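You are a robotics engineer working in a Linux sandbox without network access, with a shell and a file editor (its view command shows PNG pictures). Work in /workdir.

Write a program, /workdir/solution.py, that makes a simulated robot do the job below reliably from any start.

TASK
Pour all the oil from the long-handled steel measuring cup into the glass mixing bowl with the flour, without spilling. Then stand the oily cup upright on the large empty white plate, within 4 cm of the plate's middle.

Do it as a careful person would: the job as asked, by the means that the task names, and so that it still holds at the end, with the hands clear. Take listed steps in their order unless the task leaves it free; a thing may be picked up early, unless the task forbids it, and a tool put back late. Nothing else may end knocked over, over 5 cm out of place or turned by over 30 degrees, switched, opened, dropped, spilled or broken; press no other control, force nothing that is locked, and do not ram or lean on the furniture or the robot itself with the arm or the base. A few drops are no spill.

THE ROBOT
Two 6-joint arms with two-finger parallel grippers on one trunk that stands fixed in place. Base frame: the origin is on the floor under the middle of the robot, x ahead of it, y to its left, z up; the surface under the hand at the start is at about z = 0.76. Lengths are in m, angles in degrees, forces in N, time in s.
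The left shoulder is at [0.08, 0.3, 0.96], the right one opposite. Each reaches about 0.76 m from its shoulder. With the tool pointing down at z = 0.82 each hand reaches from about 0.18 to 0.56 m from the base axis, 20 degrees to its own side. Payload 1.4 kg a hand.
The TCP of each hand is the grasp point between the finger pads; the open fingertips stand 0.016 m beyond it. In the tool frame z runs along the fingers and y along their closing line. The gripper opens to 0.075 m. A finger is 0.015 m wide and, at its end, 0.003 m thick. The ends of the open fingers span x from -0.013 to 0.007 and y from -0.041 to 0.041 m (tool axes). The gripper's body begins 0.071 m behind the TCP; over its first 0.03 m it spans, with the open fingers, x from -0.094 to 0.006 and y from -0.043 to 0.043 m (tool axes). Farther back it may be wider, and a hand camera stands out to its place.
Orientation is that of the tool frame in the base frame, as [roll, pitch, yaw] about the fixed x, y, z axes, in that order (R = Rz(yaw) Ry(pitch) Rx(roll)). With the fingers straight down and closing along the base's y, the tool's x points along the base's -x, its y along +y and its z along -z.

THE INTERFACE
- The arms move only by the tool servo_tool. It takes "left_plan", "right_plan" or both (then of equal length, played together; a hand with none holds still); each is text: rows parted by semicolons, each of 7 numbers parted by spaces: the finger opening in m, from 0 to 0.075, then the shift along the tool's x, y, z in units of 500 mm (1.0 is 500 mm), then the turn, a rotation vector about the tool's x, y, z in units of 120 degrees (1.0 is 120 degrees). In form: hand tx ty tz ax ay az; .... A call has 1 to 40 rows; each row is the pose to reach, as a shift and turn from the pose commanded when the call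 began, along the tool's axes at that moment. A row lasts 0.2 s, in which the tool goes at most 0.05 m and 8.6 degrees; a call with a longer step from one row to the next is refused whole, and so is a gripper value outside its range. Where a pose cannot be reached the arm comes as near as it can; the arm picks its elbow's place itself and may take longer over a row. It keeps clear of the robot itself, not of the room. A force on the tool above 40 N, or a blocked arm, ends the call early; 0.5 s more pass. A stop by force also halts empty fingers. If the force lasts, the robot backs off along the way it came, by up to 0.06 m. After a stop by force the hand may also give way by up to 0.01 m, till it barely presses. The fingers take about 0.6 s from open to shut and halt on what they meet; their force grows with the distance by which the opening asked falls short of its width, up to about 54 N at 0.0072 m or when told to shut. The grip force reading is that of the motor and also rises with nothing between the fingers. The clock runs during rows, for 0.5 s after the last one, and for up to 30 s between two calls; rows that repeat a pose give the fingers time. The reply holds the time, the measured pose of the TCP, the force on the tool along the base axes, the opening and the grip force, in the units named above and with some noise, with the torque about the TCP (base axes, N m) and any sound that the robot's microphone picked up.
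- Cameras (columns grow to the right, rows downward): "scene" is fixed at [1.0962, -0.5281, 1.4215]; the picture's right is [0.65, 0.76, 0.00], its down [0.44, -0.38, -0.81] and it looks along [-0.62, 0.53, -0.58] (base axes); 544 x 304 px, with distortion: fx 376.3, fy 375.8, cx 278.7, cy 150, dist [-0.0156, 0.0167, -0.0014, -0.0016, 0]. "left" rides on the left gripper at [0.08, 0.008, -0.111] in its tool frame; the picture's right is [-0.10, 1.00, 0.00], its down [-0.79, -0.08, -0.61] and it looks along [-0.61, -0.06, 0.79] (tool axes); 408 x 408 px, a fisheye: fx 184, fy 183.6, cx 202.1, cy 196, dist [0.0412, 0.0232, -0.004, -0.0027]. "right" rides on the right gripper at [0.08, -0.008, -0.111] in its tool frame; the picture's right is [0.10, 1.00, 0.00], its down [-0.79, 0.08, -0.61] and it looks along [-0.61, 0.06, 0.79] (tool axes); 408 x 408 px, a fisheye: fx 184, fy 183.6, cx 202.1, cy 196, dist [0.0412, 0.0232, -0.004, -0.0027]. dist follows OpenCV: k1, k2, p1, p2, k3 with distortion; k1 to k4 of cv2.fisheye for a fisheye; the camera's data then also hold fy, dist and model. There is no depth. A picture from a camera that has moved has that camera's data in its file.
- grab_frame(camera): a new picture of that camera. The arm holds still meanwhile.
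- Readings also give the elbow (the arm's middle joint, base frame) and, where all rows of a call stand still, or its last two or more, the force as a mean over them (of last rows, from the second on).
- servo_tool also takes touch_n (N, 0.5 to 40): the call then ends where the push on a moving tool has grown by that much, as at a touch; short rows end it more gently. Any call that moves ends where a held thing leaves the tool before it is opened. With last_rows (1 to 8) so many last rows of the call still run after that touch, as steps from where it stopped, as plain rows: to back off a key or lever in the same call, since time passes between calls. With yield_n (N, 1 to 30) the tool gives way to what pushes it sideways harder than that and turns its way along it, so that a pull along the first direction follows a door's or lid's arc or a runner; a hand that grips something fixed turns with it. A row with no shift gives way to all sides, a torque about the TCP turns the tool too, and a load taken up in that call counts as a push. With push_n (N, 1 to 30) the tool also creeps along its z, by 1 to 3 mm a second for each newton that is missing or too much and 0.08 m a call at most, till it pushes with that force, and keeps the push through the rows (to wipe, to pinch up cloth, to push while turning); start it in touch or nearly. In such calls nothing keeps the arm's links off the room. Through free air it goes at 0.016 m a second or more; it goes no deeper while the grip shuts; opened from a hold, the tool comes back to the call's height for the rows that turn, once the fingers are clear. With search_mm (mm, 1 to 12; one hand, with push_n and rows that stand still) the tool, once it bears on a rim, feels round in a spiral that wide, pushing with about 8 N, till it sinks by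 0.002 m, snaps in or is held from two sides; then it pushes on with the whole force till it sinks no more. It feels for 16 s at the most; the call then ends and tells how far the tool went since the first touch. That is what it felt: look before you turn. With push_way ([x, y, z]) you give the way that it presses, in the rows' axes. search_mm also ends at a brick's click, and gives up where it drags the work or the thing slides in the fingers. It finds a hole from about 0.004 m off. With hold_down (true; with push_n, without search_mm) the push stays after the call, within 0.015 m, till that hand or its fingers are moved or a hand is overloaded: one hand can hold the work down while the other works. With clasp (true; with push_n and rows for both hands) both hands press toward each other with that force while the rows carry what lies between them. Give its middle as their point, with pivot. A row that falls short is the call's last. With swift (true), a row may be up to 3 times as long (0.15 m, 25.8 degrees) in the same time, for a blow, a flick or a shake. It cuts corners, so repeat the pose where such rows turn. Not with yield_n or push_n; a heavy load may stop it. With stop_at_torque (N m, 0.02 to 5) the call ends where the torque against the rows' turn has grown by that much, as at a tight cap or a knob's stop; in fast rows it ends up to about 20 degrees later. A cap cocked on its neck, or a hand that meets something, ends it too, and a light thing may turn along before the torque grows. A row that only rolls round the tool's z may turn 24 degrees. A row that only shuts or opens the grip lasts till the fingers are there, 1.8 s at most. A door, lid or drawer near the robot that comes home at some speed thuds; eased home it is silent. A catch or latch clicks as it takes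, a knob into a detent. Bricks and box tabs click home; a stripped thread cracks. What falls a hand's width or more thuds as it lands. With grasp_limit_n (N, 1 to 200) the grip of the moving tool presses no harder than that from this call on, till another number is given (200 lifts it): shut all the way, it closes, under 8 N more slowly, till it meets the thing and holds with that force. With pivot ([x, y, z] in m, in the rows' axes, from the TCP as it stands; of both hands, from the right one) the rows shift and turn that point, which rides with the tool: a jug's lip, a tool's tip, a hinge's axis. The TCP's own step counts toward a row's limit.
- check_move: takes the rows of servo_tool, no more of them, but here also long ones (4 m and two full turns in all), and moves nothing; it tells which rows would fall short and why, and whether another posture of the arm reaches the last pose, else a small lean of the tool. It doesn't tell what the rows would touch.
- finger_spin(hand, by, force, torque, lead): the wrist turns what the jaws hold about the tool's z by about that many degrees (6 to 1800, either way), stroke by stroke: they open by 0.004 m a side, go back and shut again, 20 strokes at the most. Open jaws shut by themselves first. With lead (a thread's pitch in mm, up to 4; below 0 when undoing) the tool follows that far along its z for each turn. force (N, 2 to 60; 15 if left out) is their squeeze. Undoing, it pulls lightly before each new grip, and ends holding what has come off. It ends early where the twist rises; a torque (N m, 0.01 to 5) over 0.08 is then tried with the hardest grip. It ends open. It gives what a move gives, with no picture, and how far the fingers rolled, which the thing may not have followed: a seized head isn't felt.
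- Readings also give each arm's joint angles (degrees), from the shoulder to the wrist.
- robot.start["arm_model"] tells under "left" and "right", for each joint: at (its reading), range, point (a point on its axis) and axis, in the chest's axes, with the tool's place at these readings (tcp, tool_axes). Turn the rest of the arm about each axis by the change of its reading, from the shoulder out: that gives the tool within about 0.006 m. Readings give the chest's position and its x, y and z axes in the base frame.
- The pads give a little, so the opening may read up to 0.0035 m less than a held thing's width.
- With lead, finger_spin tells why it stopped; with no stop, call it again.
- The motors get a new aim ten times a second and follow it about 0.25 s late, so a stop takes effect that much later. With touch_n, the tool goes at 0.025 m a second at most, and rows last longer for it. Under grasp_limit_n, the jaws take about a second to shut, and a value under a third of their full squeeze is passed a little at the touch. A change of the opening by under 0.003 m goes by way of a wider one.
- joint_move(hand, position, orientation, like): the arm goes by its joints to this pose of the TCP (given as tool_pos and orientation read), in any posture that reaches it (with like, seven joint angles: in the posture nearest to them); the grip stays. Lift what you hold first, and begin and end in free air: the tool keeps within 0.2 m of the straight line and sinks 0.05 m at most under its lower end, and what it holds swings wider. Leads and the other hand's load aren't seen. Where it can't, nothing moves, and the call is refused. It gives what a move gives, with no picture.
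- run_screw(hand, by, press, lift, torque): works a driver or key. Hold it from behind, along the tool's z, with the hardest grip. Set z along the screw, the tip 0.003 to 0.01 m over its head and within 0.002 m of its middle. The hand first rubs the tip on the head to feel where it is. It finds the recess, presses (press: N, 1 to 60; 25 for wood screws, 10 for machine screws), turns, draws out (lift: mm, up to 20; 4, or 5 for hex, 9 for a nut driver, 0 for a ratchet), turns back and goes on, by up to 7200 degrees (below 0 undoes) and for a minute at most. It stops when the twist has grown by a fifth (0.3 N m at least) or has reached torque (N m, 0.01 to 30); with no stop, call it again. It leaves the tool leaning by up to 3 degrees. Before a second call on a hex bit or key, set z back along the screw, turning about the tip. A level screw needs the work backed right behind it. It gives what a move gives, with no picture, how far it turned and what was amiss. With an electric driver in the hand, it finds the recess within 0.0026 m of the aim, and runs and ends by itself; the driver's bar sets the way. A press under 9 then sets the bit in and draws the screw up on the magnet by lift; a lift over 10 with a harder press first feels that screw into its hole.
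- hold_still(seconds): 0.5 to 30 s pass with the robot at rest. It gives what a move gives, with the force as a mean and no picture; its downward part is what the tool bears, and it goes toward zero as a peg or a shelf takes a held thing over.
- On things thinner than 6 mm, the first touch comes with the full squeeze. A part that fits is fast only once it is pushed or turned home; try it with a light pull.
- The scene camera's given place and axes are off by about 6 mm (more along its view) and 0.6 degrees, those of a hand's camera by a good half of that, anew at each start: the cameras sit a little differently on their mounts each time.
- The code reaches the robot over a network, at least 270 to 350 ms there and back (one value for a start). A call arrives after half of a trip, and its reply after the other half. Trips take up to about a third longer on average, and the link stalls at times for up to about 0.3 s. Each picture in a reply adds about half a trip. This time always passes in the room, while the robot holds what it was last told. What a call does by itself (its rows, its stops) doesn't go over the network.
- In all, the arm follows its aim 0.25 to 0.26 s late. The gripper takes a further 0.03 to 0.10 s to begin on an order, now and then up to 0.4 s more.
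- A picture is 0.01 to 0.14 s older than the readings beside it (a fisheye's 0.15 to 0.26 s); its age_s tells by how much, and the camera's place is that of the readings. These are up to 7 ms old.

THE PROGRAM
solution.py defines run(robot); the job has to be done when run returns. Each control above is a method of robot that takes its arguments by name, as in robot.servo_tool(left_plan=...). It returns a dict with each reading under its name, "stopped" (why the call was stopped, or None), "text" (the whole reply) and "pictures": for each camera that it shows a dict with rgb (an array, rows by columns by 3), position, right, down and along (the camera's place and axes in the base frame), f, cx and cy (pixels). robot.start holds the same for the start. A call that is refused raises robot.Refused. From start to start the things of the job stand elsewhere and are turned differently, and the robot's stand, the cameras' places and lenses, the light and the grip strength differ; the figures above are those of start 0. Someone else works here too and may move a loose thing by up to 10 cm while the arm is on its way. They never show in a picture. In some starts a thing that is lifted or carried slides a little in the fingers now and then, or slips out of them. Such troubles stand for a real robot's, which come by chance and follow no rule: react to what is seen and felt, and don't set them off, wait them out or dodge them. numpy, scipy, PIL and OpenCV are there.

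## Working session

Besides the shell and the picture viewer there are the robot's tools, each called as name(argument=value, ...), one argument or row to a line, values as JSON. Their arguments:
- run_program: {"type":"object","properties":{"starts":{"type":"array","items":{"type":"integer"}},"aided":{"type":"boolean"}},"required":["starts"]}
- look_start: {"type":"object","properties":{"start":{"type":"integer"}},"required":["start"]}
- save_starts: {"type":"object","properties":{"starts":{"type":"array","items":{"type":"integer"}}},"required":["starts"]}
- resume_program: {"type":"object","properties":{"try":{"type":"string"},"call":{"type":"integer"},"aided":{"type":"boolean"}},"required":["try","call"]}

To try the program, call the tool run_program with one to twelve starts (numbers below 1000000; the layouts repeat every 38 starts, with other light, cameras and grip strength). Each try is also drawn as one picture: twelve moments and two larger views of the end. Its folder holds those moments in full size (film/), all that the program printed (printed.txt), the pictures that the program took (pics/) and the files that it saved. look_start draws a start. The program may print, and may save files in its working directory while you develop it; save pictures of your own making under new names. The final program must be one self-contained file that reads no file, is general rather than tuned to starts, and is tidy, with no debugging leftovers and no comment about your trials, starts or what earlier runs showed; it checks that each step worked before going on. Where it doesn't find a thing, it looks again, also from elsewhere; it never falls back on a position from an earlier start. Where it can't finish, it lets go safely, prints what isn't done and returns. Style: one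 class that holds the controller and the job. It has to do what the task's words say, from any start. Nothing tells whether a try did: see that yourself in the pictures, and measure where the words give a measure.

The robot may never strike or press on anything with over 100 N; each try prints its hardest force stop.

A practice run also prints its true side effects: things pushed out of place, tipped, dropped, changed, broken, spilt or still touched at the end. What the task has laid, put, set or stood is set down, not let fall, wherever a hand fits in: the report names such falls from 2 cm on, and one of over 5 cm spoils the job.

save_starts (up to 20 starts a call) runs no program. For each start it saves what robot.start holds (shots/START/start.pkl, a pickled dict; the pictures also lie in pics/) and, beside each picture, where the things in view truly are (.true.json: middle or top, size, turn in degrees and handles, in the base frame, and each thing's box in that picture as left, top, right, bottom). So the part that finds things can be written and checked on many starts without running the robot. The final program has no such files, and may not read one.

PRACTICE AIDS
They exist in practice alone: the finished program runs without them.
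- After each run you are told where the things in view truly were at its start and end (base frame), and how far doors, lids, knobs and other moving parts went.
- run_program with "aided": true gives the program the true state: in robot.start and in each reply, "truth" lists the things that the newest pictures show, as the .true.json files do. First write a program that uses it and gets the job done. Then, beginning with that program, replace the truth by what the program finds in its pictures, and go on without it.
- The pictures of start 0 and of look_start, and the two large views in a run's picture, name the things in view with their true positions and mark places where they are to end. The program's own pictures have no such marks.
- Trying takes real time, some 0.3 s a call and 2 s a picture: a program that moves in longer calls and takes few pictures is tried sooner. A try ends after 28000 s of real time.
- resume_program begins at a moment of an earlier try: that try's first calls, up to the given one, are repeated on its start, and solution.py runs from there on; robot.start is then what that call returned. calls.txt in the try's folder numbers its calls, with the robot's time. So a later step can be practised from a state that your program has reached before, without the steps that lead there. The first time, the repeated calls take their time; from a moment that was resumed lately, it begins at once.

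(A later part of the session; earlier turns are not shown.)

```bash
cd /workdir && ls . dev && wc -l dev/p_*.py && cat dev/p_head.py dev/p_arm.py
```

```text
.:
dev
out
pics
runs
shots
solution.py
start0

dev:
build.sh
cam.py
common.py
ed.py
kin.py
lib.py
logs.py
mk_sets.py
old
old2
p_arm.py
p_dev.py
p_fit.py
p_head.py
p_job.py
p_plan.py
p_scene.py
summ.py
t_chk.py
t_empty.py
t_err.py
t_fit0.py
t_fit1.py
t_fit2.py
t_fit3.py
t_fit4.py
t_flat.py
t_h1.py
t_h2.py
t_h3.py
t_h4.py
t_h5.py
t_h6.py
t_h7.py
t_h8.py
t_h9.py
t_hand.py
t_held.py
t_lag.py
t_lag2.py
t_lag3.py
t_lost.py
t_map.py
t_model.py
t_oil.py
t_plan.py
t_pour.py
t_r.py
t_res.py
t_rim.py
t_scene.py
t_stay.py
t_v.py
t_view.py
t_wall.py
tr.sh
x_collect.py
x_hand.py
  171 dev/p_arm.py
   67 dev/p_dev.py
  114 dev/p_fit.py
   64 dev/p_head.py
  480 dev/p_job.py
  146 dev/p_plan.py
  177 dev/p_scene.py
 1219 total
"""Pour the oil from the steel measuring cup into the mixing bowl, then stand the cup on the white plate."""
import itertools

import cv2
import numpy as np
from scipy import ndimage, optimize, signal
from scipy.spatial.transform import Rotation

UP = np.array([0.0, 0.0, 1.0])
TABLE = 0.76

# The things of the job (m). The cup's frame lies in the middle of its mouth, x along the handle.
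CUP_RADIUS, CUP_FOOT_RADIUS, CUP_HEIGHT = 0.038, 0.035, 0.052
HANDLE_END, HANDLE_WIDTH = 0.126, 0.017
RIM = TABLE + CUP_HEIGHT
PLATE_RADIUS, PLATE_TOP, PLATE_FLOOR = 0.099, TABLE + 0.019, TABLE + 0.006
BOWL_RADIUS, BOWL_TOP = 0.101, TABLE + 0.09
FLOUR_RADIUS, FLOUR_LEVEL = 0.06, TABLE + 0.024
DISH_RADIUS, DISH_TOP = 0.084, TABLE + 0.031
BOTTLE_RADIUS, BOTTLE_TOP = 0.043, TABLE + 0.222


def turn(axis, degrees):
    """Rotation matrix (or a stack of them) about the x, y or z axis."""
    angle = np.radians(np.asarray(degrees, float))
    i, j = {"x": (1, 2), "y": (2, 0), "z": (0, 1)}[axis]
    matrix = np.tile(np.eye(3), angle.shape + (1, 1))
    matrix[..., i, i] = matrix[..., j, j] = np.cos(angle)
    matrix[..., j, i] = np.sin(angle)
    matrix[..., i, j] = -np.sin(angle)
    return matrix


def frame(position, rotation=np.eye(3)):
    """Homogeneous transform (or a stack of them)."""
    position, rotation = np.asarray(position, float), np.asarray(rotation, float)
    pose = np.tile(np.eye(4), np.broadcast_shapes(position.shape[:-1], rotation.shape[:-2]) + (1, 1))
    pose[..., :3, :3], pose[..., :3, 3] = rotation, position
    return pose


def place(pose, points):
    """Points of a frame, given in its parent."""
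    return points @ np.swapaxes(pose[..., :3, :3], -1, -2) + pose[..., None, :3, 3]


def heading(degrees):
    return turn("z", degrees)[..., 0]


def bearing(vector):
    return np.degrees(np.arctan2(vector[..., 1], vector[..., 0]))


def wrap(degrees):
    return (degrees + 180.0) % 360.0 - 180.0


def apart(first, second):
    """Distance and angle (degrees) between poses."""
    cosine = (np.sum(first[..., :3, :3] * second[..., :3, :3], (-2, -1)) - 1) / 2
    return np.linalg.norm(first[..., :3, 3] - second[..., :3, 3], axis=-1), np.degrees(np.arccos(np.clip(cosine, -1, 1)))


# ---------------------------------------------------------------- the arms

SIDES = ("left", "right")
BASE = {"left": np.array([0.06, 0.3, 0.96]), "right": np.array([0.06, -0.3, 0.96])}
SHOULDER_OUT, UPPER_ARM, FOREARM, WRIST = 0.02, 0.264, 0.2522, 0.074
FOREARM_RISE = 13.76
TCP_FROM_WRIST = np.array([0.044, 0.0, 0.1663])
HAND_CAMERA = np.array([0.085, 0.0, -0.117])
FINGERS_AHEAD = np.array([[0.0, 0.0, 1.0], [0.0, 1.0, 0.0], [-1.0, 0.0, 0.0]])
JOINT_LOW = np.array([-120.0, -88.0, -72.0, -88.0, -88.0, -118.0])
JOINT_HIGH = np.array([120.0, 118.0, 85.0, 88.0, 88.0, 118.0])
JOINT_LAG = np.array([0.2, 0.6, 0.3, 0.4, 0.3, 0.25])      # how far friction holds a joint behind its command
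JOINT_ERROR = np.array([0.7, 1.3, 1.4, 1.5, 1.4, 2.0])     # how far a joint commonly lies from its reading

# Balls (x, y, z, radius) that cover the hand, in the tool's frame, and the cup, in its own.
HAND_BALLS = np.array([[x, side * y, z, r] for side in (-1, 1) for xs, y, z, r in
                       (((-0.003,), 0.017, 0.008, 0.009), ((-0.006, -0.026), 0.022, -0.022, 0.013),
                        ((-0.016, -0.044, -0.072), 0.031, -0.058, 0.016), ((-0.01, -0.044, -0.078), 0.026, -0.086, 0.018))
                       for x in xs] + [[-0.044, 0, -0.125, 0.034], [0.035, 0, -0.115, 0.012], [*HAND_CAMERA, 0.017]])
HANDLE_BALLS = np.array([[x, 0, 0, 0.009] for x in np.linspace(0.046, HANDLE_END - 0.007, 6)])
CUP_BALLS = np.vstack([[[*(radius * heading(angle)[:2]), z, 0.002] for angle in range(0, 360, 45) for radius, z in
                        ((CUP_RADIUS, 0.0), (CUP_FOOT_RADIUS, 0.002 - CUP_HEIGHT))], HANDLE_BALLS])
CUP_COVER = np.vstack([[0, 0, -CUP_HEIGHT / 2, 0.05], HANDLE_BALLS + [0, 0, 0, 0.005]])


def moved_balls(pose, balls):
    return np.column_stack([place(pose, balls[:, :3]), balls[:, 3]])


def aim(yaw, tilt):
    """Tool orientation with the fingers leaning from straight down toward a yaw and closing level."""
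    return turn("z", yaw) @ turn("y", 90.0 - np.asarray(tilt)) @ FINGERS_AHEAD


def joints_for(side, pose):
    """Joint angles for a tool pose, elbow up, and how much farther (m) the arm could stretch."""
    wrist = pose[..., :3, 3] - pose[..., :3, :3] @ TCP_FROM_WRIST - BASE[side]
    swing = bearing(wrist)
    hand = turn("z", -swing) @ pose[..., :3, :3] @ FINGERS_AHEAD.T
    pitch = np.arctan2(-hand[..., 2, 0], hand[..., 0, 0])
    yaw = np.degrees(np.arcsin(np.clip(hand[..., 1, 0], -1, 1)))
    roll = np.degrees(np.arctan2(-hand[..., 1, 2], hand[..., 1, 1]))
    out = np.hypot(wrist[..., 0], wrist[..., 1]) - SHOULDER_OUT - WRIST * np.cos(pitch)
    rise = wrist[..., 2] + WRIST * np.sin(pitch)
    span = np.hypot(out, rise)
    at_shoulder = np.arccos(np.clip((UPPER_ARM ** 2 + span ** 2 - FOREARM ** 2) / (2 * UPPER_ARM * span), -1, 1))
    at_elbow = np.arccos(np.clip((UPPER_ARM ** 2 + FOREARM ** 2 - span ** 2) / (2 * UPPER_ARM * FOREARM), -1, 1))
    shoulder = 90 - np.degrees(np.arctan2(rise, out) + at_shoulder)
    elbow = 90 + FOREARM_RISE - np.degrees(at_elbow)
    joints = np.stack([swing, shoulder, elbow, np.degrees(pitch) - shoulder - elbow, yaw, roll], -1)
    return joints, UPPER_ARM + FOREARM - span


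def arm_at(side, joints):
    """Tool pose at these joint angles, and the places of the shoulder, the elbow and the two wrist joints."""
    swing, shoulder, elbow, pitch, yaw, roll = np.moveaxis(joints, -1, 0)
    plane = turn("z", swing)
    points = [BASE[side] + SHOULDER_OUT * plane[..., 0]]
    for length, dip in ((UPPER_ARM, shoulder - 90), (FOREARM, shoulder + elbow - FOREARM_RISE),
                        (WRIST, shoulder + elbow + pitch)):
        points.append(points[-1] + length * (plane @ turn("y", dip))[..., 0])
    rotation = plane @ turn("y", shoulder + elbow + pitch) @ turn("z", yaw) @ turn("x", roll) @ FINGERS_AHEAD
    return frame(points[-1] + rotation @ TCP_FROM_WRIST, rotation), np.stack(points, -2)


def reconcile(side, views, cup):
    """(joint offsets, cup pose near the given one, misfit) that best explain views of the standing cup.

    A view is the joints' readings and the cup's pose in the tool's frame. The misfit is about 1 for sound views.
    """
    joints, in_hand = (np.array(column) for column in zip(*views))

    def estimate(numbers):
        moved = shifted(cup, at_height(0.01 * numbers[6:8], 0.0)) @ frame(np.zeros(3), turn("z", 2.0 * numbers[8]))
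        return JOINT_ERROR * numbers[:6], moved

    def errors(numbers):
        offsets, moved = estimate(numbers)
        off = np.linalg.inv(moved) @ arm_at(side, joints + offsets)[0] @ in_hand
        return np.append(off[:, :3, 3] / 0.003, Rotation.from_matrix(off[:, :3, :3]).as_rotvec(degrees=True) / 1.2)

    best = optimize.least_squares(lambda numbers: np.append(numbers, errors(numbers)), np.zeros(9)).x
    return *estimate(best), np.sqrt(np.mean(errors(best) ** 2))


def link_balls(side, joints, per_link):
    """Middles and radius of balls along the arm's links."""
    points = arm_at(side, joints)[1]
    shares = np.linspace(0, 1, per_link + 1)[1:, None]
    middles = [points[..., k, None, :] * (1 - shares) + points[..., k + 1, None, :] * shares for k in range(3)]
    return np.concatenate(middles, -2), 0.04


def gap(middles, radii, posts):
    """Least distance from balls to upright cylinders (x, y, radius, top)."""
    least = np.inf
    for x, y, radius, top in posts:
        beside, above = np.hypot(middles[..., 0] - x, middles[..., 1] - y) - radius, middles[..., 2] - top
        distance = np.where((beside > 0) & (above > 0), np.hypot(beside, above), np.maximum(beside, above))
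        least = np.minimum(least, (distance - radii).min(-1))
    return least


def clearances(side, poses, posts, grip=None):
    """For the table and each post, the room left by the arm, the hand and the cup if it is held in this grip.

    Only a third of the room beside a tall post counts.
    """
    parts = [link_balls(side, joints_for(side, poses)[0], 2), (place(poses, HAND_BALLS[:, :3]), HAND_BALLS[:, 3])]
    if grip is not None:
        parts.append((place(poses @ np.linalg.inv(grip), CUP_BALLS[:, :3]), CUP_BALLS[:, 3]))
    return np.array([(np.min([gap(*part, [post]) for part in parts], 0) - 0.006) / (3 if post[3] > BOWL_TOP else 1)
                     for post in [(0.0, 0.0, 10.0, TABLE), *posts]])


def reach_ease(side, poses):
    """How comfortably the arm reaches tool poses: under 0 it does not, 1 is ample."""
    joints, spare = joints_for(side, poses)
    travel = np.minimum(joints - JOINT_LOW, JOINT_HIGH - joints).min(-1)
    return np.minimum(np.minimum(spare / 0.04, (travel - 4) / 12), 1.0)


def ease(side, poses, posts, grip=None):
    """How comfortably the arm takes tool poses among the posts, on the same scale."""
    return np.minimum(reach_ease(side, poses), clearances(side, poses, posts, grip).min(0) / 0.02)


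def sweep(side, start, goal, lift, pull):
    """A path (as a function of its share, 0 to 1) that swings round the arm's base, bowed up and inward."""
    swings = [bearing(pose[:3, 3] - BASE[side]) for pose in (start, goal)]
    pivots = [frame(BASE[side], turn("z", swing)) for swing in swings]
    straight = line(*(np.linalg.inv(pivot) @ pose for pivot, pose in zip(pivots, (start, goal))))

    def path(shares):
        bow = frame(np.sin(np.pi * shares)[:, None] * [-pull, 0, lift])
        return frame(BASE[side], turn("z", swings[0] + shares * (swings[1] - swings[0]))) @ bow @ straight(shares)
    return path


def best_sweep(side, start, goal, posts, grip):
    """The least bowed sweep that keeps clear of everything, or None."""
    best, least = None, np.inf
    for bow in itertools.product((0, 0.015, 0.03, 0.06, 0.1, 0.16), (0, 0.03, 0.07, 0.13)):
        path = sweep(side, start, goal, *bow)
        poses = path(np.linspace(0.04, 0.96, 24))
        room, short = clearances(side, poses, posts, grip), np.maximum(-reach_ease(side, poses), 0)
        cost = sum(bow) + 3 * np.sum(np.maximum(1 - room / 0.03, 0) ** 3, 0).mean() + short.mean()
        if cost < least and room[:, 3:].min() > -0.004:
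            best, least = path, cost
    return best


def line(start, goal):
    """The straight path between two poses, as a function of its share."""
    twist = Rotation.from_matrix(goal[:3, :3] @ start[:3, :3].T).as_rotvec()

    def path(shares):
        return frame(start[:3, 3] + shares[:, None] * (goal[:3, 3] - start[:3, 3]),
                     Rotation.from_rotvec(shares[:, None] * twist).as_matrix() @ start[:3, :3])
    return path


def shifted(pose, shift):
    return frame(shift) @ pose


def raised(side, poses, lift):
    """Poses lifted along an arc that starts straight up and bends toward the arm's base."""
    return shifted(poses, lift * UP + 2.5 * lift ** 2 * heading(bearing(BASE[side] - poses[..., :3, 3])))
```

```bash
cd /workdir && cat dev/p_plan.py
```

```text
# ---------------------------------------------------------------- ways to hold, pour and set down

# A grip is the tool's pose in the frame of the cup that it holds.
DIP = 15.0
ASIDES = (0, 20, 40, 65, 90, 115)
RIM_PINCHES = ((34, 0), (42, 0), (50, 0), (56, 0), (61, 0), (58, 0.008), (62, 0.008))     # tilt, how far short
POUR_HEIGHT, POUR_ROLL = BOWL_TOP + 0.085, 108.0
SIGHT_LIFTS, CARRY_LIFT = (0.16, 0.125, 0.09), 0.045
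PAST_MIDDLE = 0.021


def handle_grip(hand, aside):
    """The handle lies flat between the pads, with the hand's camera to the left (hand 1) or to the right (-1).

    The level tool comes from the handle's end, or from so many degrees aside.
    """
    return frame([0.083, 0.0, -0.001], aim(180.0 - hand * aside, 90.0) @ turn("z", 90.0 * hand))


HANDLE_GRIPS = np.array([handle_grip(hand, aside) for hand in (-1, 1) for aside in ASIDES])


def rim_grip(yaw, hand, tilt, short):
    """The fingers pinch the wall, to the tool's left (hand 1) or right (-1) of the cup's middle.

    A pinch that stops short, with the fingertips, reaches a cup that stands farther off.
    """
    beside = (CUP_RADIUS - 0.003) * heading(yaw + 90.0 * hand)
    return frame(beside + (0.001 - short) * heading(yaw) - (0.009 - 0.4 * short) * UP, aim(yaw, tilt))


def roll_of(tool):
    """1 or -1 where the fingers close upright, as on the handle; 0 where they close level."""
    return np.round(tool[..., 2, 1])


def seated(grip):
    """The open hand's pose at the standing cup: at the handle it dips, so that its body clears the table."""
    pivot = frame([0.0, 0.0, 0.008])
    return grip @ pivot @ frame(np.zeros(3), turn("x", DIP * roll_of(grip))) @ np.linalg.inv(pivot)


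def backed_off(tool):
    """The pose from which the hand slides onto the handle, and to which it withdraws before it rises."""
    return shifted(tool, -0.075 * np.abs(roll_of(tool))[..., None] * heading(bearing(tool[..., :3, 2])))


def standing(xy, yaw, rim=RIM):
    """Pose of the upright cup."""
    return frame(at_height(xy, rim), turn("z", yaw))


def levelled(cup):
    """The pose into which a leaning cup settles when it is let go on the lowest point of its foot."""
    foot = cup[:3, 3] - CUP_HEIGHT * cup[:3, 2]
    return standing(foot, bearing(cup[:3, 0]), foot[2] - CUP_FOOT_RADIUS * np.hypot(*cup[:2, 2]) + CUP_HEIGHT)


def touching(cup, grip):
    """The tool's pose at which the held cup comes to touch the place where it is to stand."""
    tool = cup @ seated(grip)
    return shifted(tool, cup[:3, 3] - levelled(tool @ np.linalg.inv(grip))[:3, 3])


def lifted(side, cup, grip, lift):
    """The tool's pose with the cup held so far above its place, as nearly level as the arm can hold it there."""
    poses = raised(side, line(cup @ grip, touching(cup, grip))(np.linspace(0, 1, 6)), lift)
    return poses[np.argmax(np.minimum(reach_ease(side, poses), 0.0))]


def among(spots, discs):
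    """Which spots lie within the convex hull of discs (x, y, radius)."""
    ways = heading(np.arange(0, 360, 15))[:, :2].T
    return np.all(spots @ ways <= (discs[:, :2] @ ways + discs[:, 2:]).max(0), -1)


def pick_ease(side, cups, grips, posts, lift=SIGHT_LIFTS[0]):
    """Ease of coming to standing cups in these grips, or of leaving them, by way of a pose so far above."""
    tool = cups @ seated(grips)
    return np.min([ease(side, pose, posts) for pose in (tool, backed_off(tool), raised(side, tool, lift))], 0)


def pouring(bowl, grip, ways, shares):
    """Tool poses along a pour, which rolls the hand, camera downward, with the cup's lip over the bowl.

    A way is (bearing of the hand from the cup, its swing while it rolls, offset along, offset across).
    """
    yaw, swing, along, across = np.moveaxis(np.asarray(ways)[..., None, :], -1, 0)
    offset = along[..., None] * heading(yaw) + (across + 0.012 * roll_of(grip))[..., None] * heading(yaw + 90)
    rotation = turn("z", yaw + swing * (shares - 0.5)) @ turn("x", roll_of(grip) * POUR_ROLL * shares)
    return frame(at_height(bowl, POUR_HEIGHT) + offset, rotation @ turn("z", -bearing(-grip[:3, 2]))) @ grip


def best_pour(side, grip, bowl, posts):
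    """(ease, way) of the best way to pour."""
    homeward = bearing(BASE[side][:2] - bowl)
    ways = np.array(list(itertools.product(homeward + np.arange(-40, 41, 10), (-20, 0, 20),
                                           (-0.015, 0.0, 0.015, 0.03), (-0.018, 0.0, 0.018))))
    values = ease(side, pouring(bowl, grip, ways, np.linspace(0, 1, 4)), posts, grip).min(1)
    best = np.argmax(np.minimum(values, 0.8) - np.sum((ways[:, 1:] / [100, 0.05, 0.05]) ** 2, 1))
    return values[best], ways[best]


def best_stand(side, grip, plate, posts):
    """(ease, cup pose) of the best way to stand the cup on the plate, with cup and handle astride its middle."""
    aside = np.arange(-70, 71, 10)
    yaws = bearing(BASE[side][:2] - plate) + aside - bearing(-grip[:3, 2])
    cups = standing(plate - PAST_MIDDLE * heading(yaws)[:, :2], yaws, PLATE_FLOOR + CUP_HEIGHT)
    values = pick_ease(side, cups, grip, [post for post in posts if post[:2] != tuple(plate)], 0.08)
    best = np.argmax(np.minimum(values, 0.8) - np.abs(aside) / 600)
    return values[best], cups[best]


def handle_ease(side, cups, posts, afterwards):
    """For cup poses and each of the handle's grips, the ease of taking it and of what is to follow in that grip.

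    Grips along the handle hold more of it, and so count for more.
    """
    values = np.minimum(pick_ease(side, cups[..., None, :, :], HANDLE_GRIPS, posts), np.minimum(afterwards, 0.7))
    return values * (1 - np.tile(ASIDES, 2) / 400)


def shift_grips(side, cup, posts):
    """(ease, grip) for the ways in which this hand can take the cup just to move it."""
    outward = bearing(cup[:3, 3] - BASE[side]) - bearing(cup[:3, 0])
    options = [(1.0, grip) for grip in HANDLE_GRIPS]
    for aside, hand, (tilt, short) in itertools.product(range(-70, 71, 10), (-1, 1), RIM_PINCHES):
        grip = rim_grip(outward + aside, hand, tilt, short)
        spans = np.linalg.norm(place(grip, HAND_BALLS[:, :3])[:, None] - HANDLE_BALLS[:, :3], axis=-1)
        if (spans - HAND_BALLS[:, 3:] - HANDLE_BALLS[:, 3]).min() > 0.02:
            options.append((0.25 if short else 1.0, grip))
    values = pick_ease(side, cup, np.array([grip for _, grip in options]), posts)
    return [(min(value, most), grip) for value, (most, grip) in zip(values, options) if value >= 0]


def best_shift(side, grips, targets, worth, posts):
    """(score, grip, target) of the best way to set the cup down at one of the targets, given what each is worth."""
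    best = (-np.inf, None, None)
    for taking, grip in grips:
        moving = np.minimum(taking, pick_ease(side, targets, grip, posts, 0.07))
        scores = np.where(moving < 0, -np.inf, worth + np.sqrt(np.clip(moving, 0, 0.5)) + 0.5 * abs(roll_of(grip)))
        if scores.max() > best[0]:
            best = (scores.max(), grip, targets[np.argmax(scores)])
    return best
```

```bash
cd /workdir && cat dev/p_job.py
```

```text
# ---------------------------------------------------------------- the job

# For each thing: how it is found, the least score that counts, and the room it takes (radius, top).
THINGS = {"plate": (plate_score, 0.45, PLATE_RADIUS, PLATE_TOP), "bowl": (flour_score, 0.55, BOWL_RADIUS, BOWL_TOP),
          "dish": (dish_score, 0.2, DISH_RADIUS, DISH_TOP), "bottle": (cap_score, 0.35, BOTTLE_RADIUS, BOTTLE_TOP)}
PARKED = {"left": frame([0.33, 0.42, 1.08], aim(20, 30)), "right": frame([0.33, -0.42, 1.08], aim(-20, 30))}
LOOKOUTS = {"left": frame([0.45, 0.2, 1.08], aim(-20, 32)), "right": frame([0.45, -0.2, 1.08], aim(20, 32))}
OPEN = 0.04
MOST_STEPS, MOST_MISSES, MOST_POURS = 30, 6, 3


class Job:
    """Moves the arms, keeps track of the things on the table and works through the task."""

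    def __init__(self, robot):
        self.robot = robot
        self.reading = robot.start
        self.opening = {side: OPEN for side in SIDES}
        self.command = {side: self.read_joints(side) for side in SIDES}
        self.droop = {side: np.zeros(6) for side in SIDES}      # what each joint's command must add for its load
        self.offsets = {side: np.zeros(6) for side in SIDES}    # how far each joint truly lies from its reading
        self.stopped = None                                     # the arm that was stopped and has yet to recover
        self.scene, self.scene_shift = None, np.zeros(3)        # the shift brings that camera into line with the hand
        self.things, self.freed = {}, set()                     # their places; those looked at anew with empty hands
        self.cup = None                                         # its pose where it stands or last stood
        self.side = self.grip = None                            # the hand that holds it, and that hand's pose on it
        self.full, self.pours, self.misses = True, 0, 0

    # ---- moving

    def read_pose(self, side):
        angles = self.reading[f"{side}_orientation"]
        return frame(self.reading[f"{side}_tool_pos"], Rotation.from_euler("xyz", angles, degrees=True).as_matrix())

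    def read_joints(self, side):
        return joints_for(side, self.read_pose(side))[0]

    def pose(self, side):
        """The tool's true pose, as far as it is known."""
        return arm_at(side, self.read_joints(side) + self.offsets[side])[0]

    def play(self, side, poses, openings=None):
        """One call of the arm. The rows lead the poses by the joints' lag and droop, and keep within their range."""
        wanted, before = joints_for(side, poses)[0] - self.offsets[side], self.read_joints(side)
        lead, commands = self.command[side] - before - self.droop[side], []
        for joints, step in zip(wanted, np.diff(wanted, axis=0, prepend=[before])):
            lead = np.clip(lead + 3 * step, -JOINT_LAG, JOINT_LAG)
            commands.append(np.clip(joints + lead + self.droop[side], JOINT_LOW, JOINT_HIGH))
        steps = np.linalg.inv(arm_at(side, self.command[side])[0]) @ arm_at(side, np.array(commands))[0]
        openings = np.full(len(steps), self.opening[side]) if openings is None else openings
        self.opening[side] = openings[-1]
        rows = np.column_stack([openings, steps[:, :3, 3] / 0.5,
                                Rotation.from_matrix(steps[:, :3, :3]).as_rotvec(degrees=True) / 120])
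        plan = "; ".join(" ".join(f"{number:.5f}" for number in row) for row in rows)
        self.reading = self.robot.servo_tool(**{f"{side}_plan": plan})
        self.command[side] = self.read_joints(side)
        if self.reading["stopped"]:
            self.stopped = side
            raise InterruptedError(f"The {side} arm was stopped: {self.reading['stopped']}")
        if "out of reach" in self.reading["text"]:
            self.command[side] += lead + self.droop[side]
        else:
            self.command[side] = commands[-1]
            self.droop[side] += 0.7 * (commands[-1] - lead - self.read_joints(side) - self.droop[side])

    def follow(self, side, path, speed, legs=1):
        """Go along a path at up to this speed (m/s), in legs that each start and end gently."""
        def duration(curve):
            samples = curve(np.linspace(0, 1, 21))
            distance, degrees = apart(samples[:-1], samples[1:])
            return 20 * 1.5 * max(distance.max(), degrees.max() / 170) / speed

        for first, last in itertools.pairwise(np.linspace(0, 1, max(legs, int(duration(path) / 7) + 1) + 1)):
            off = np.linalg.inv(path(np.array([first]))[0]) @ self.pose(side)

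            def leg(shares):
                return path(first + shares * (last - first)) @ line(off, np.eye(4))(shares)

            shares = np.linspace(0, 1, int(np.clip(np.ceil(duration(leg) / 0.2), 2, 39)) + 1)[1:]
            self.play(side, leg(np.append(shares ** 2 * (3 - 2 * shares), 1.0)))

    def settle(self, side, goal, within):
        """Work the soft joints up to a pose close by. Returns the distance that is left."""
        for _ in range(4):
            distance, degrees = apart(self.pose(side), goal)
            if distance < within and degrees < 500 * within:
                break
            self.follow(side, line(self.pose(side), goal), 0.06)
        return apart(self.pose(side), goal)[0]

    def go(self, side, goal, speed, within):
        self.follow(side, line(self.pose(side), goal), speed)
        return self.settle(side, goal, within)

    def travel(self, side, goal, within):
        """Swing to a pose, clear of everything."""
        grip = self.grip if side == self.side else None
        path = best_sweep(side, self.pose(side), goal, self.posts(), grip)
        if path is None:
            raise RuntimeError(f"the {side} arm has no clear way")
        self.follow(side, path, 0.2 if grip is None else 0.1 if self.full else 0.14)
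        self.settle(side, goal, within)

    def set_fingers(self, side, opening, goal):
        """Open or shut the fingers slowly while the hand goes to a pose close by."""
        shares = np.minimum(np.arange(1, 13) / 9, 1.0)
        self.play(side, line(self.pose(side), goal)(shares), self.opening[side] + shares * (opening - self.opening[side]))

    def rise(self, side):
        """Lift the hand above everything on the table; it leans forward so that its camera goes straight up."""
        hand, leaning = shifted(self.pose(side), 0.05 * UP), aim(0, 35)
        self.follow(side, line(self.pose(side), hand), 0.1)
        above = at_height(hand[:3, 3] + (hand[:3, :3] - leaning) @ HAND_CAMERA, PARKED[side][2, 3])
        self.follow(side, line(hand, frame(above, leaning)), 0.2)

    def park(self):
        """Take the empty hands out of the cameras' way."""
        for side in SIDES:
            if apart(self.pose(side), PARKED[side])[0] > 0.05:
                self.travel(side, PARKED[side], 0.03)

    # ---- seeing

    def posts(self):
        return [(*xy, *THINGS[name][2:]) for name, xy in self.things.items()]

    def held_cup(self):
        return self.pose(self.side) @ np.linalg.inv(self.grip)

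    def look(self, camera):
        """A new picture, with the camera's place corrected, its colours balanced and the arms masked."""
        picture = dict(self.robot.grab_frame(camera=camera)["pictures"][camera])
        fix = self.pose(camera) @ np.linalg.inv(self.read_pose(camera)) if camera in SIDES else frame(self.scene_shift)
        picture["position"] = place(fix, np.array([picture["position"]]))[0]
        for axis in ("right", "down", "along"):
            picture[axis] = fix[:3, :3] @ picture[axis]
        picture.update(colours=balanced(picture), hidden=np.zeros(picture["rgb"].shape[:2], np.uint8))
        for side in SIDES:
            middles, radius = link_balls(side, self.read_joints(side), 8)
            picture = masked(picture, np.insert(middles, 3, radius + 0.01, axis=1))
            picture = masked(picture, moved_balls(self.pose(side), HAND_BALLS))
        return picture

    def find_things(self, picture, strictness=1.0):
        """The places of the things that a picture shows. With the cup in hand they are sought near their last places."""
        known = {}
        if self.grip is not None:
            picture, known = masked(picture, moved_balls(self.held_cup(), CUP_COVER)), self.things
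        places = {name: peak(score(picture), strictness * least, known.get(name))
                  for name, (score, least, *_) in THINGS.items()}
        return {name: xy for name, xy in places.items() if xy is not None}

    def find_cup(self, picture):
        """Pose of the cup if it is seen standing on the table or on the plate, else None."""
        rim = RIM
        xy = peak(mouth_score(picture, rim), 0.45)
        if xy is not None and "plate" in self.things and np.linalg.norm(xy - self.things["plate"]) < PLATE_RADIUS:
            rim = PLATE_FLOOR + CUP_HEIGHT
            xy = peak(mouth_score(picture, rim), 0.4, xy)
        if xy is None:
            return None
        score = handle_score(picture, standing(xy, 0.0, rim))
        if self.cup is not None and np.linalg.norm(xy - self.cup[:2, 3]) < 0.04:
            score += favouring(self.cup, 0.15)
        return standing(xy, YAWS[np.argmax(score)], rim)

    def find_mouth(self, cup):
        """The middle of the cup's mouth if the scene picture shows it near this pose, else None."""
        xy = peak(mouth_score(self.scene, cup[2, 3]), 0.4, cup[:2, 3], 0.035)
        return None if xy is None else at_height(xy, cup[2, 3])

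    def survey(self):
        """Look over the table and note where the things are. Returns the names of those that were seen."""
        self.scene = self.look("scene")
        found = self.find_things(self.scene)
        self.things.update(found)
        return set(found)

    def search(self):
        """Find the cup and the things, first with the scene camera; for what that misses, the hands look too."""
        for _ in range(2):
            self.park()
            seen = self.survey()
            cup = self.find_cup(self.scene)
            for side in SIDES:
                if cup is not None and {"bowl", "plate"} <= seen and (self.cup is not None or seen == set(THINGS)):
                    break
                self.travel(side, LOOKOUTS[side], 0.03)
                picture = self.look(side)
                self.park()
                found = self.find_things(picture)
                shifts = [self.things[name] - found[name] for name in seen & set(found)]
                shift = np.median(shifts, 0) if shifts else np.zeros(2)
                self.things.update({name: xy + shift for name, xy in found.items() if name not in seen})
                seen |= set(found)
                if cup is None:
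                    cup = self.find_cup(dict(picture, position=picture["position"] + at_height(shift, 0.0)))
            missing = ["cup"] * (cup is None) + sorted({"plate", "bowl" if self.full else "plate"} - seen)
            if not missing:
                self.cup = cup
                return
        raise RuntimeError(f"the {' and the '.join(missing)} could not be found")

    def has_stayed(self, name):
        """Whether a thing is seen where it was, if only in part. Failing that, the cup is set down to free the view."""
        before = self.things[name]
        if name in self.survey():
            return np.linalg.norm(self.things[name] - before) < 0.025
        glimpses = [self.find_things(picture, 0.5).get(name, np.inf) for picture in (self.scene, self.look(self.side))]
        if name in self.freed or any(np.linalg.norm(xy - before) < 0.035 for xy in glimpses):
            return True
        self.freed.add(name)
        self.set_aside()
        return False

    def check_oil(self, cup):
        """After a pour, note whether the scene picture still shows oil in the cup."""
        middle = self.find_mouth(cup)
        if self.pours and middle is not None:
            self.full = oil_share(self.scene, middle) > 0.1

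    def sight_cup(self, side, grip):
        """Come down toward a grip and fix the cup in the hand's camera on the way. True if the views agree.

        The cup stands level at a known height, so the views also show how far the arm's joints are off.
        """
        first, offsets, views = self.cup, self.offsets[side], []
        votes = favouring(first, 0.08) + 0.5 * handle_score(self.scene, first)
        for lift in SIGHT_LIFTS:
            self.go(side, raised(side, self.cup @ seated(grip), lift), 0.08, 0.015)
            off, askew = (0.006, 1.5) if views else (0.015, 3.0)
            picture = self.look(side)
            seen, match = fit_cup(picture, self.cup, off, askew)
            votes += handle_score(picture, seen) / len(SIGHT_LIFTS)
            if match > 0.52 and apart(seen, self.cup)[0] < 3.5 * off:
                views.append((self.read_joints(side), np.linalg.inv(self.pose(side)) @ seen))
                self.offsets[side], self.cup, misfit = reconcile(side, views, first)
        yaw = YAWS[np.argmax(votes)] if votes.max() > 0.5 else bearing(self.cup[:3, 0])
        if len(views) < 2 or misfit > 2.0 or abs(wrap(yaw - bearing(self.cup[:3, 0]))) > 10:
            self.offsets[side], self.cup = offsets, standing(first[:2, 3], yaw, first[2, 3])
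            return False
        shift = self.cup[:3, 3] - first[:3, 3]
        self.scene_shift = self.scene_shift + shift
        self.things = {name: xy + shift[:2] for name, xy in self.things.items()}
        return True

    # ---- planning

    def to_pour(self):
        return self.full and self.pours < MOST_POURS

    def prospects(self):
        """For each hand and grip of the handle, the ease of the rest of the job, or else of its next step."""
        posts, grips = self.posts(), HANDLE_GRIPS
        stand = np.array([[best_stand(side, grip, self.things["plate"], posts)[0] for grip in grips] for side in SIDES])
        if not self.to_pour():
            return dict(zip(SIDES, stand))
        pour = np.array([[best_pour(side, grip, self.things["bowl"], posts)[0] for grip in grips] for side in SIDES])
        both = np.minimum(pour, stand)
        return dict(zip(SIDES, both if both.max() > 0.1 else pour))

    def resting_places(self, cup):
        """Poses on bare cloth round the cup's present place, and what each is worth for taking it up again.

        They lie between the things that stand on the table, and so well within its edges. Where the job cannot
        go on from a pose, it is worth the more the nearer it is to one from which it can.
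        """
        posts, prospects = self.posts(), self.prospects()
        spots = GRID[::10, ::10][clutter(masked(self.scene, moved_balls(cup, CUP_COVER)))[::10, ::10] < 0.1]
        discs = np.array([(*self.cup[:2, 3], 0.02)] + [(x, y, radius - CUP_FOOT_RADIUS) for x, y, radius, _ in posts])
        spots = spots[among(spots, discs) & (gap(at_height(spots, TABLE)[:, None], CUP_RADIUS + 0.025, posts) > 0)]
        if not len(spots):
            raise RuntimeError("there is no free place to set the cup down")
        distances = np.linalg.norm(spots - cup[:2, 3], axis=1)
        spots = spots[distances < distances.min() + 0.17]
        targets = standing(spots[:, None], np.arange(-180, 180, 10.0))
        value = np.max([handle_ease(side, targets, posts, prospects[side]).max(-1) for side in SIDES], 0)
        distance, degrees = apart(targets[:, :, None], targets[value >= min(value.max(), 0.15)])
        value = np.where(value > 0.15, value, -0.3 - np.min(2 * distance + degrees / 50, -1))
        distance, degrees = apart(cup, targets)
        worth = ndimage.uniform_filter1d(value, 3, mode="wrap") - 1.5 * distance - degrees / 600
        return targets.reshape(-1, 4, 4), worth.ravel()

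    def choose_grip(self):
        """(hand, grip): by the handle if the job can go on from there, else so as to move the cup to where it can."""
        posts, prospects = self.posts(), self.prospects()
        values = np.array([handle_ease(side, self.cup, posts, prospects[side]) for side in SIDES])
        hand, way = np.unravel_index(np.argmax(values), values.shape)
        if values.max() > 0.1:
            return SIDES[hand], HANDLE_GRIPS[way]
        targets, worth = self.resting_places(self.cup)
        shifts = {side: best_shift(side, shift_grips(side, self.cup, posts), targets, worth, posts) for side in SIDES}
        side = max(SIDES, key=lambda name: shifts[name][0])
        if shifts[side][1] is None:
            raise RuntimeError("neither hand can reach the cup")
        return side, shifts[side][1]

    # ---- the steps

    def pinches(self, side):
        """Whether the shut fingers have something between them."""
        return self.reading[f"{side}_opening"] > 0.00015

    def take(self, side, grip):
        """Come to the cup, pinch it and lift it. Where anything is amiss, the hand backs off instead."""
        self.misses += 1
        if self.misses > MOST_MISSES:
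            raise RuntimeError("the cup could not be taken up")
        self.travel(side, raised(side, self.cup @ seated(grip), SIGHT_LIFTS[0]), 0.03)
        self.survey()
        cup = self.find_cup(self.scene)
        if cup is not None and apart(cup, self.cup)[0] > 0.03:
            return
        if not self.sight_cup(side, grip) or pick_ease(side, self.cup, grip, self.posts(), 0.03) < -0.15:
            return
        seat = self.cup @ seated(grip)
        self.go(side, raised(side, backed_off(seat), 0.03), 0.06, 0.005)
        if roll_of(grip):
            self.go(side, backed_off(seat), 0.05, 0.003)
        if self.go(side, seat, 0.04, 0.003) > 0.007:
            return self.withdraw(side)
        self.set_fingers(side, 0.0, touching(self.cup, grip))
        if not self.pinches(side) or self.reading[f"{side}_opening"] > (0.005 if roll_of(grip) else 0.013):
            return self.let_go(side, seat)
        self.side, self.grip, self.misses = side, grip, 0
        self.go(side, lifted(side, self.cup, grip, CARRY_LIFT), 0.04, 0.008)

    def withdraw(self, side):
        """Take the open hand off the cup and up."""
        if roll_of(self.pose(side)):
            self.go(side, backed_off(self.pose(side)), 0.05, 0.01)
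        self.go(side, raised(side, self.pose(side), SIGHT_LIFTS[-1]), 0.08, 0.02)

    def let_go(self, side, seat):
        """Open the fingers on the way to a pose in which they stand free of the cup, and withdraw."""
        self.side = self.grip = None
        self.droop[side] = np.zeros(6)
        self.set_fingers(side, OPEN, seat)
        self.settle(side, seat, 0.003)
        self.withdraw(side)

    def lower(self, target):
        """Let the cup down in small steps until it no longer follows because it touches."""
        side, tool = self.side, touching(target, self.grip)
        self.go(side, raised(side, tool, 0.025), 0.04, 0.004)
        shortfall = 0.0
        for _ in range(16):
            before = levelled(self.held_cup())[2, 3] - target[2, 3]
            self.follow(side, line(self.pose(side), shifted(tool, (before - 0.005) * UP)), 0.03)
            after = levelled(self.held_cup())[2, 3] - target[2, 3]
            shortfall = max(0.0, shortfall + 0.003 - (before - after))
            if shortfall > (0.004 if after < 0.01 else 0.016) or after < -0.015:
                break

    def release(self):
        """Let the cup that touches settle on its foot."""
        self.cup = levelled(self.held_cup())
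        self.let_go(self.side, self.cup @ seated(self.grip))

    def set_down(self, target):
        self.travel(self.side, lifted(self.side, target, self.grip, CARRY_LIFT), 0.01)
        self.lower(target)
        self.release()

    def set_aside(self):
        """Stand the cup on the table where a hand can go on with it."""
        target = best_shift(self.side, [(1.0, self.grip)], *self.resting_places(self.held_cup()), self.posts())[2]
        self.set_down(self.cup if target is None else target)

    def pour(self):
        """Carry the cup over the bowl and, once the bowl is seen to be still there, empty it."""
        side, grip = self.side, self.grip
        for lift in (0.02, 0.0):
            value, way = best_pour(side, grip, self.things["bowl"], self.posts())
            if value < -0.1:
                return self.set_aside()
            ready = pouring(self.things["bowl"], grip, way, np.zeros(1))[0]
            self.travel(side, raised(side, ready, lift), 0.01)
            if lift and not self.has_stayed("bowl"):
                return

        def rolling(first, last):
            return lambda shares: pouring(self.things["bowl"], grip, way, first + shares * (last - first))

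        self.follow(side, rolling(0, 0.3), 0.09, 2)
        self.settle(side, rolling(0, 0.3)(np.ones(1))[0], 0.006)
        self.follow(side, rolling(0.3, 1), 0.06, 4)
        self.reading = self.robot.hold_still(seconds=4.0)
        overturned = self.held_cup()[2, 2] < -0.15 and self.pinches(side)
        self.follow(side, rolling(1, 0), 0.12, 3)
        self.full, self.pours = not overturned, self.pours + 1
        self.go(side, raised(side, ready, 0.02), 0.08, 0.01)

    def set_on_plate(self):
        """Carry the cup over the plate and, once the plate is seen to be still there, stand it in its middle."""
        side, plate = self.side, self.things["plate"]
        value, target = best_stand(side, self.grip, plate, self.posts())
        if value < -0.1:
            return self.set_aside()
        self.travel(side, lifted(side, target, self.grip, 0.06), 0.01)
        if not self.has_stayed("plate"):
            return
        self.check_oil(self.held_cup())
        if self.to_pour():
            return
        middle = self.find_mouth(self.held_cup())
        astray = np.zeros(3) if middle is None else middle - self.held_cup()[:3, 3]
        self.lower(shifted(target, at_height(self.things["plate"] - plate, 0.0) - astray))
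        self.release()

    def on_plate(self):
        """Whether both the cup's body and its middle, counting the handle, are near the middle of the plate."""
        ends = place(self.cup, np.array([[0, 0, 0], [(HANDLE_END - CUP_RADIUS) / 2, 0, 0]]))
        return np.linalg.norm(ends[:, :2] - self.things["plate"], axis=1).max() < 0.035

    def recover(self):
        """After a stop: bring the cup level and up if it is still held, else open the hand and lift it."""
        side, self.stopped = self.stopped, None
        if side == self.side and self.pinches(side):
            self.go(side, lifted(side, levelled(self.held_cup()), self.grip, 0.03), 0.08, 0.01)
        else:
            self.let_go(side, self.pose(side))

    def advance(self):
        """Do the next step that the state of things calls for. True once the job is seen to be done."""
        if self.stopped:
            self.recover()
        elif self.grip is None:
            self.search()
            self.check_oil(self.cup)
            if not self.to_pour() and self.on_plate():
                return True
            self.take(*self.choose_grip())
        elif not self.pinches(self.side):
            self.let_go(self.side, self.pose(self.side))
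        else:
            self.survey()
            if not roll_of(self.grip):
                self.set_aside()
            elif self.to_pour():
                self.pour()
            else:
                self.set_on_plate()
        return False

    def work(self):
        for side in SIDES:
            self.rise(side)
        for _ in range(MOST_STEPS):
            try:
                if self.advance():
                    return
            except InterruptedError as stop:
                print(stop)
        raise RuntimeError("it took too many attempts")

    def give_up(self):
        """Put the cup back where it stood and take the hands away."""
        if self.stopped:
            self.recover()
        if self.grip is not None:
            self.set_down(self.cup)
        self.park()

    def run(self):
        troubles = (RuntimeError, InterruptedError, self.robot.Refused)
        try:
            self.work()
            print("The cup stands on the plate;", "oil may be left in it." if self.full else "its oil is in the bowl.")
        except troubles as trouble:
            undone = "the oil is not poured and the cup" if self.full else "the oil is poured, but the cup"
            print(f"Not done: {undone} does not stand in the middle of the plate ({trouble}).")
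            try:
                self.give_up()
            except troubles as further:
                print(f"The hands could not be taken clear ({further}).")


def run(robot):
    Job(robot).run()
```

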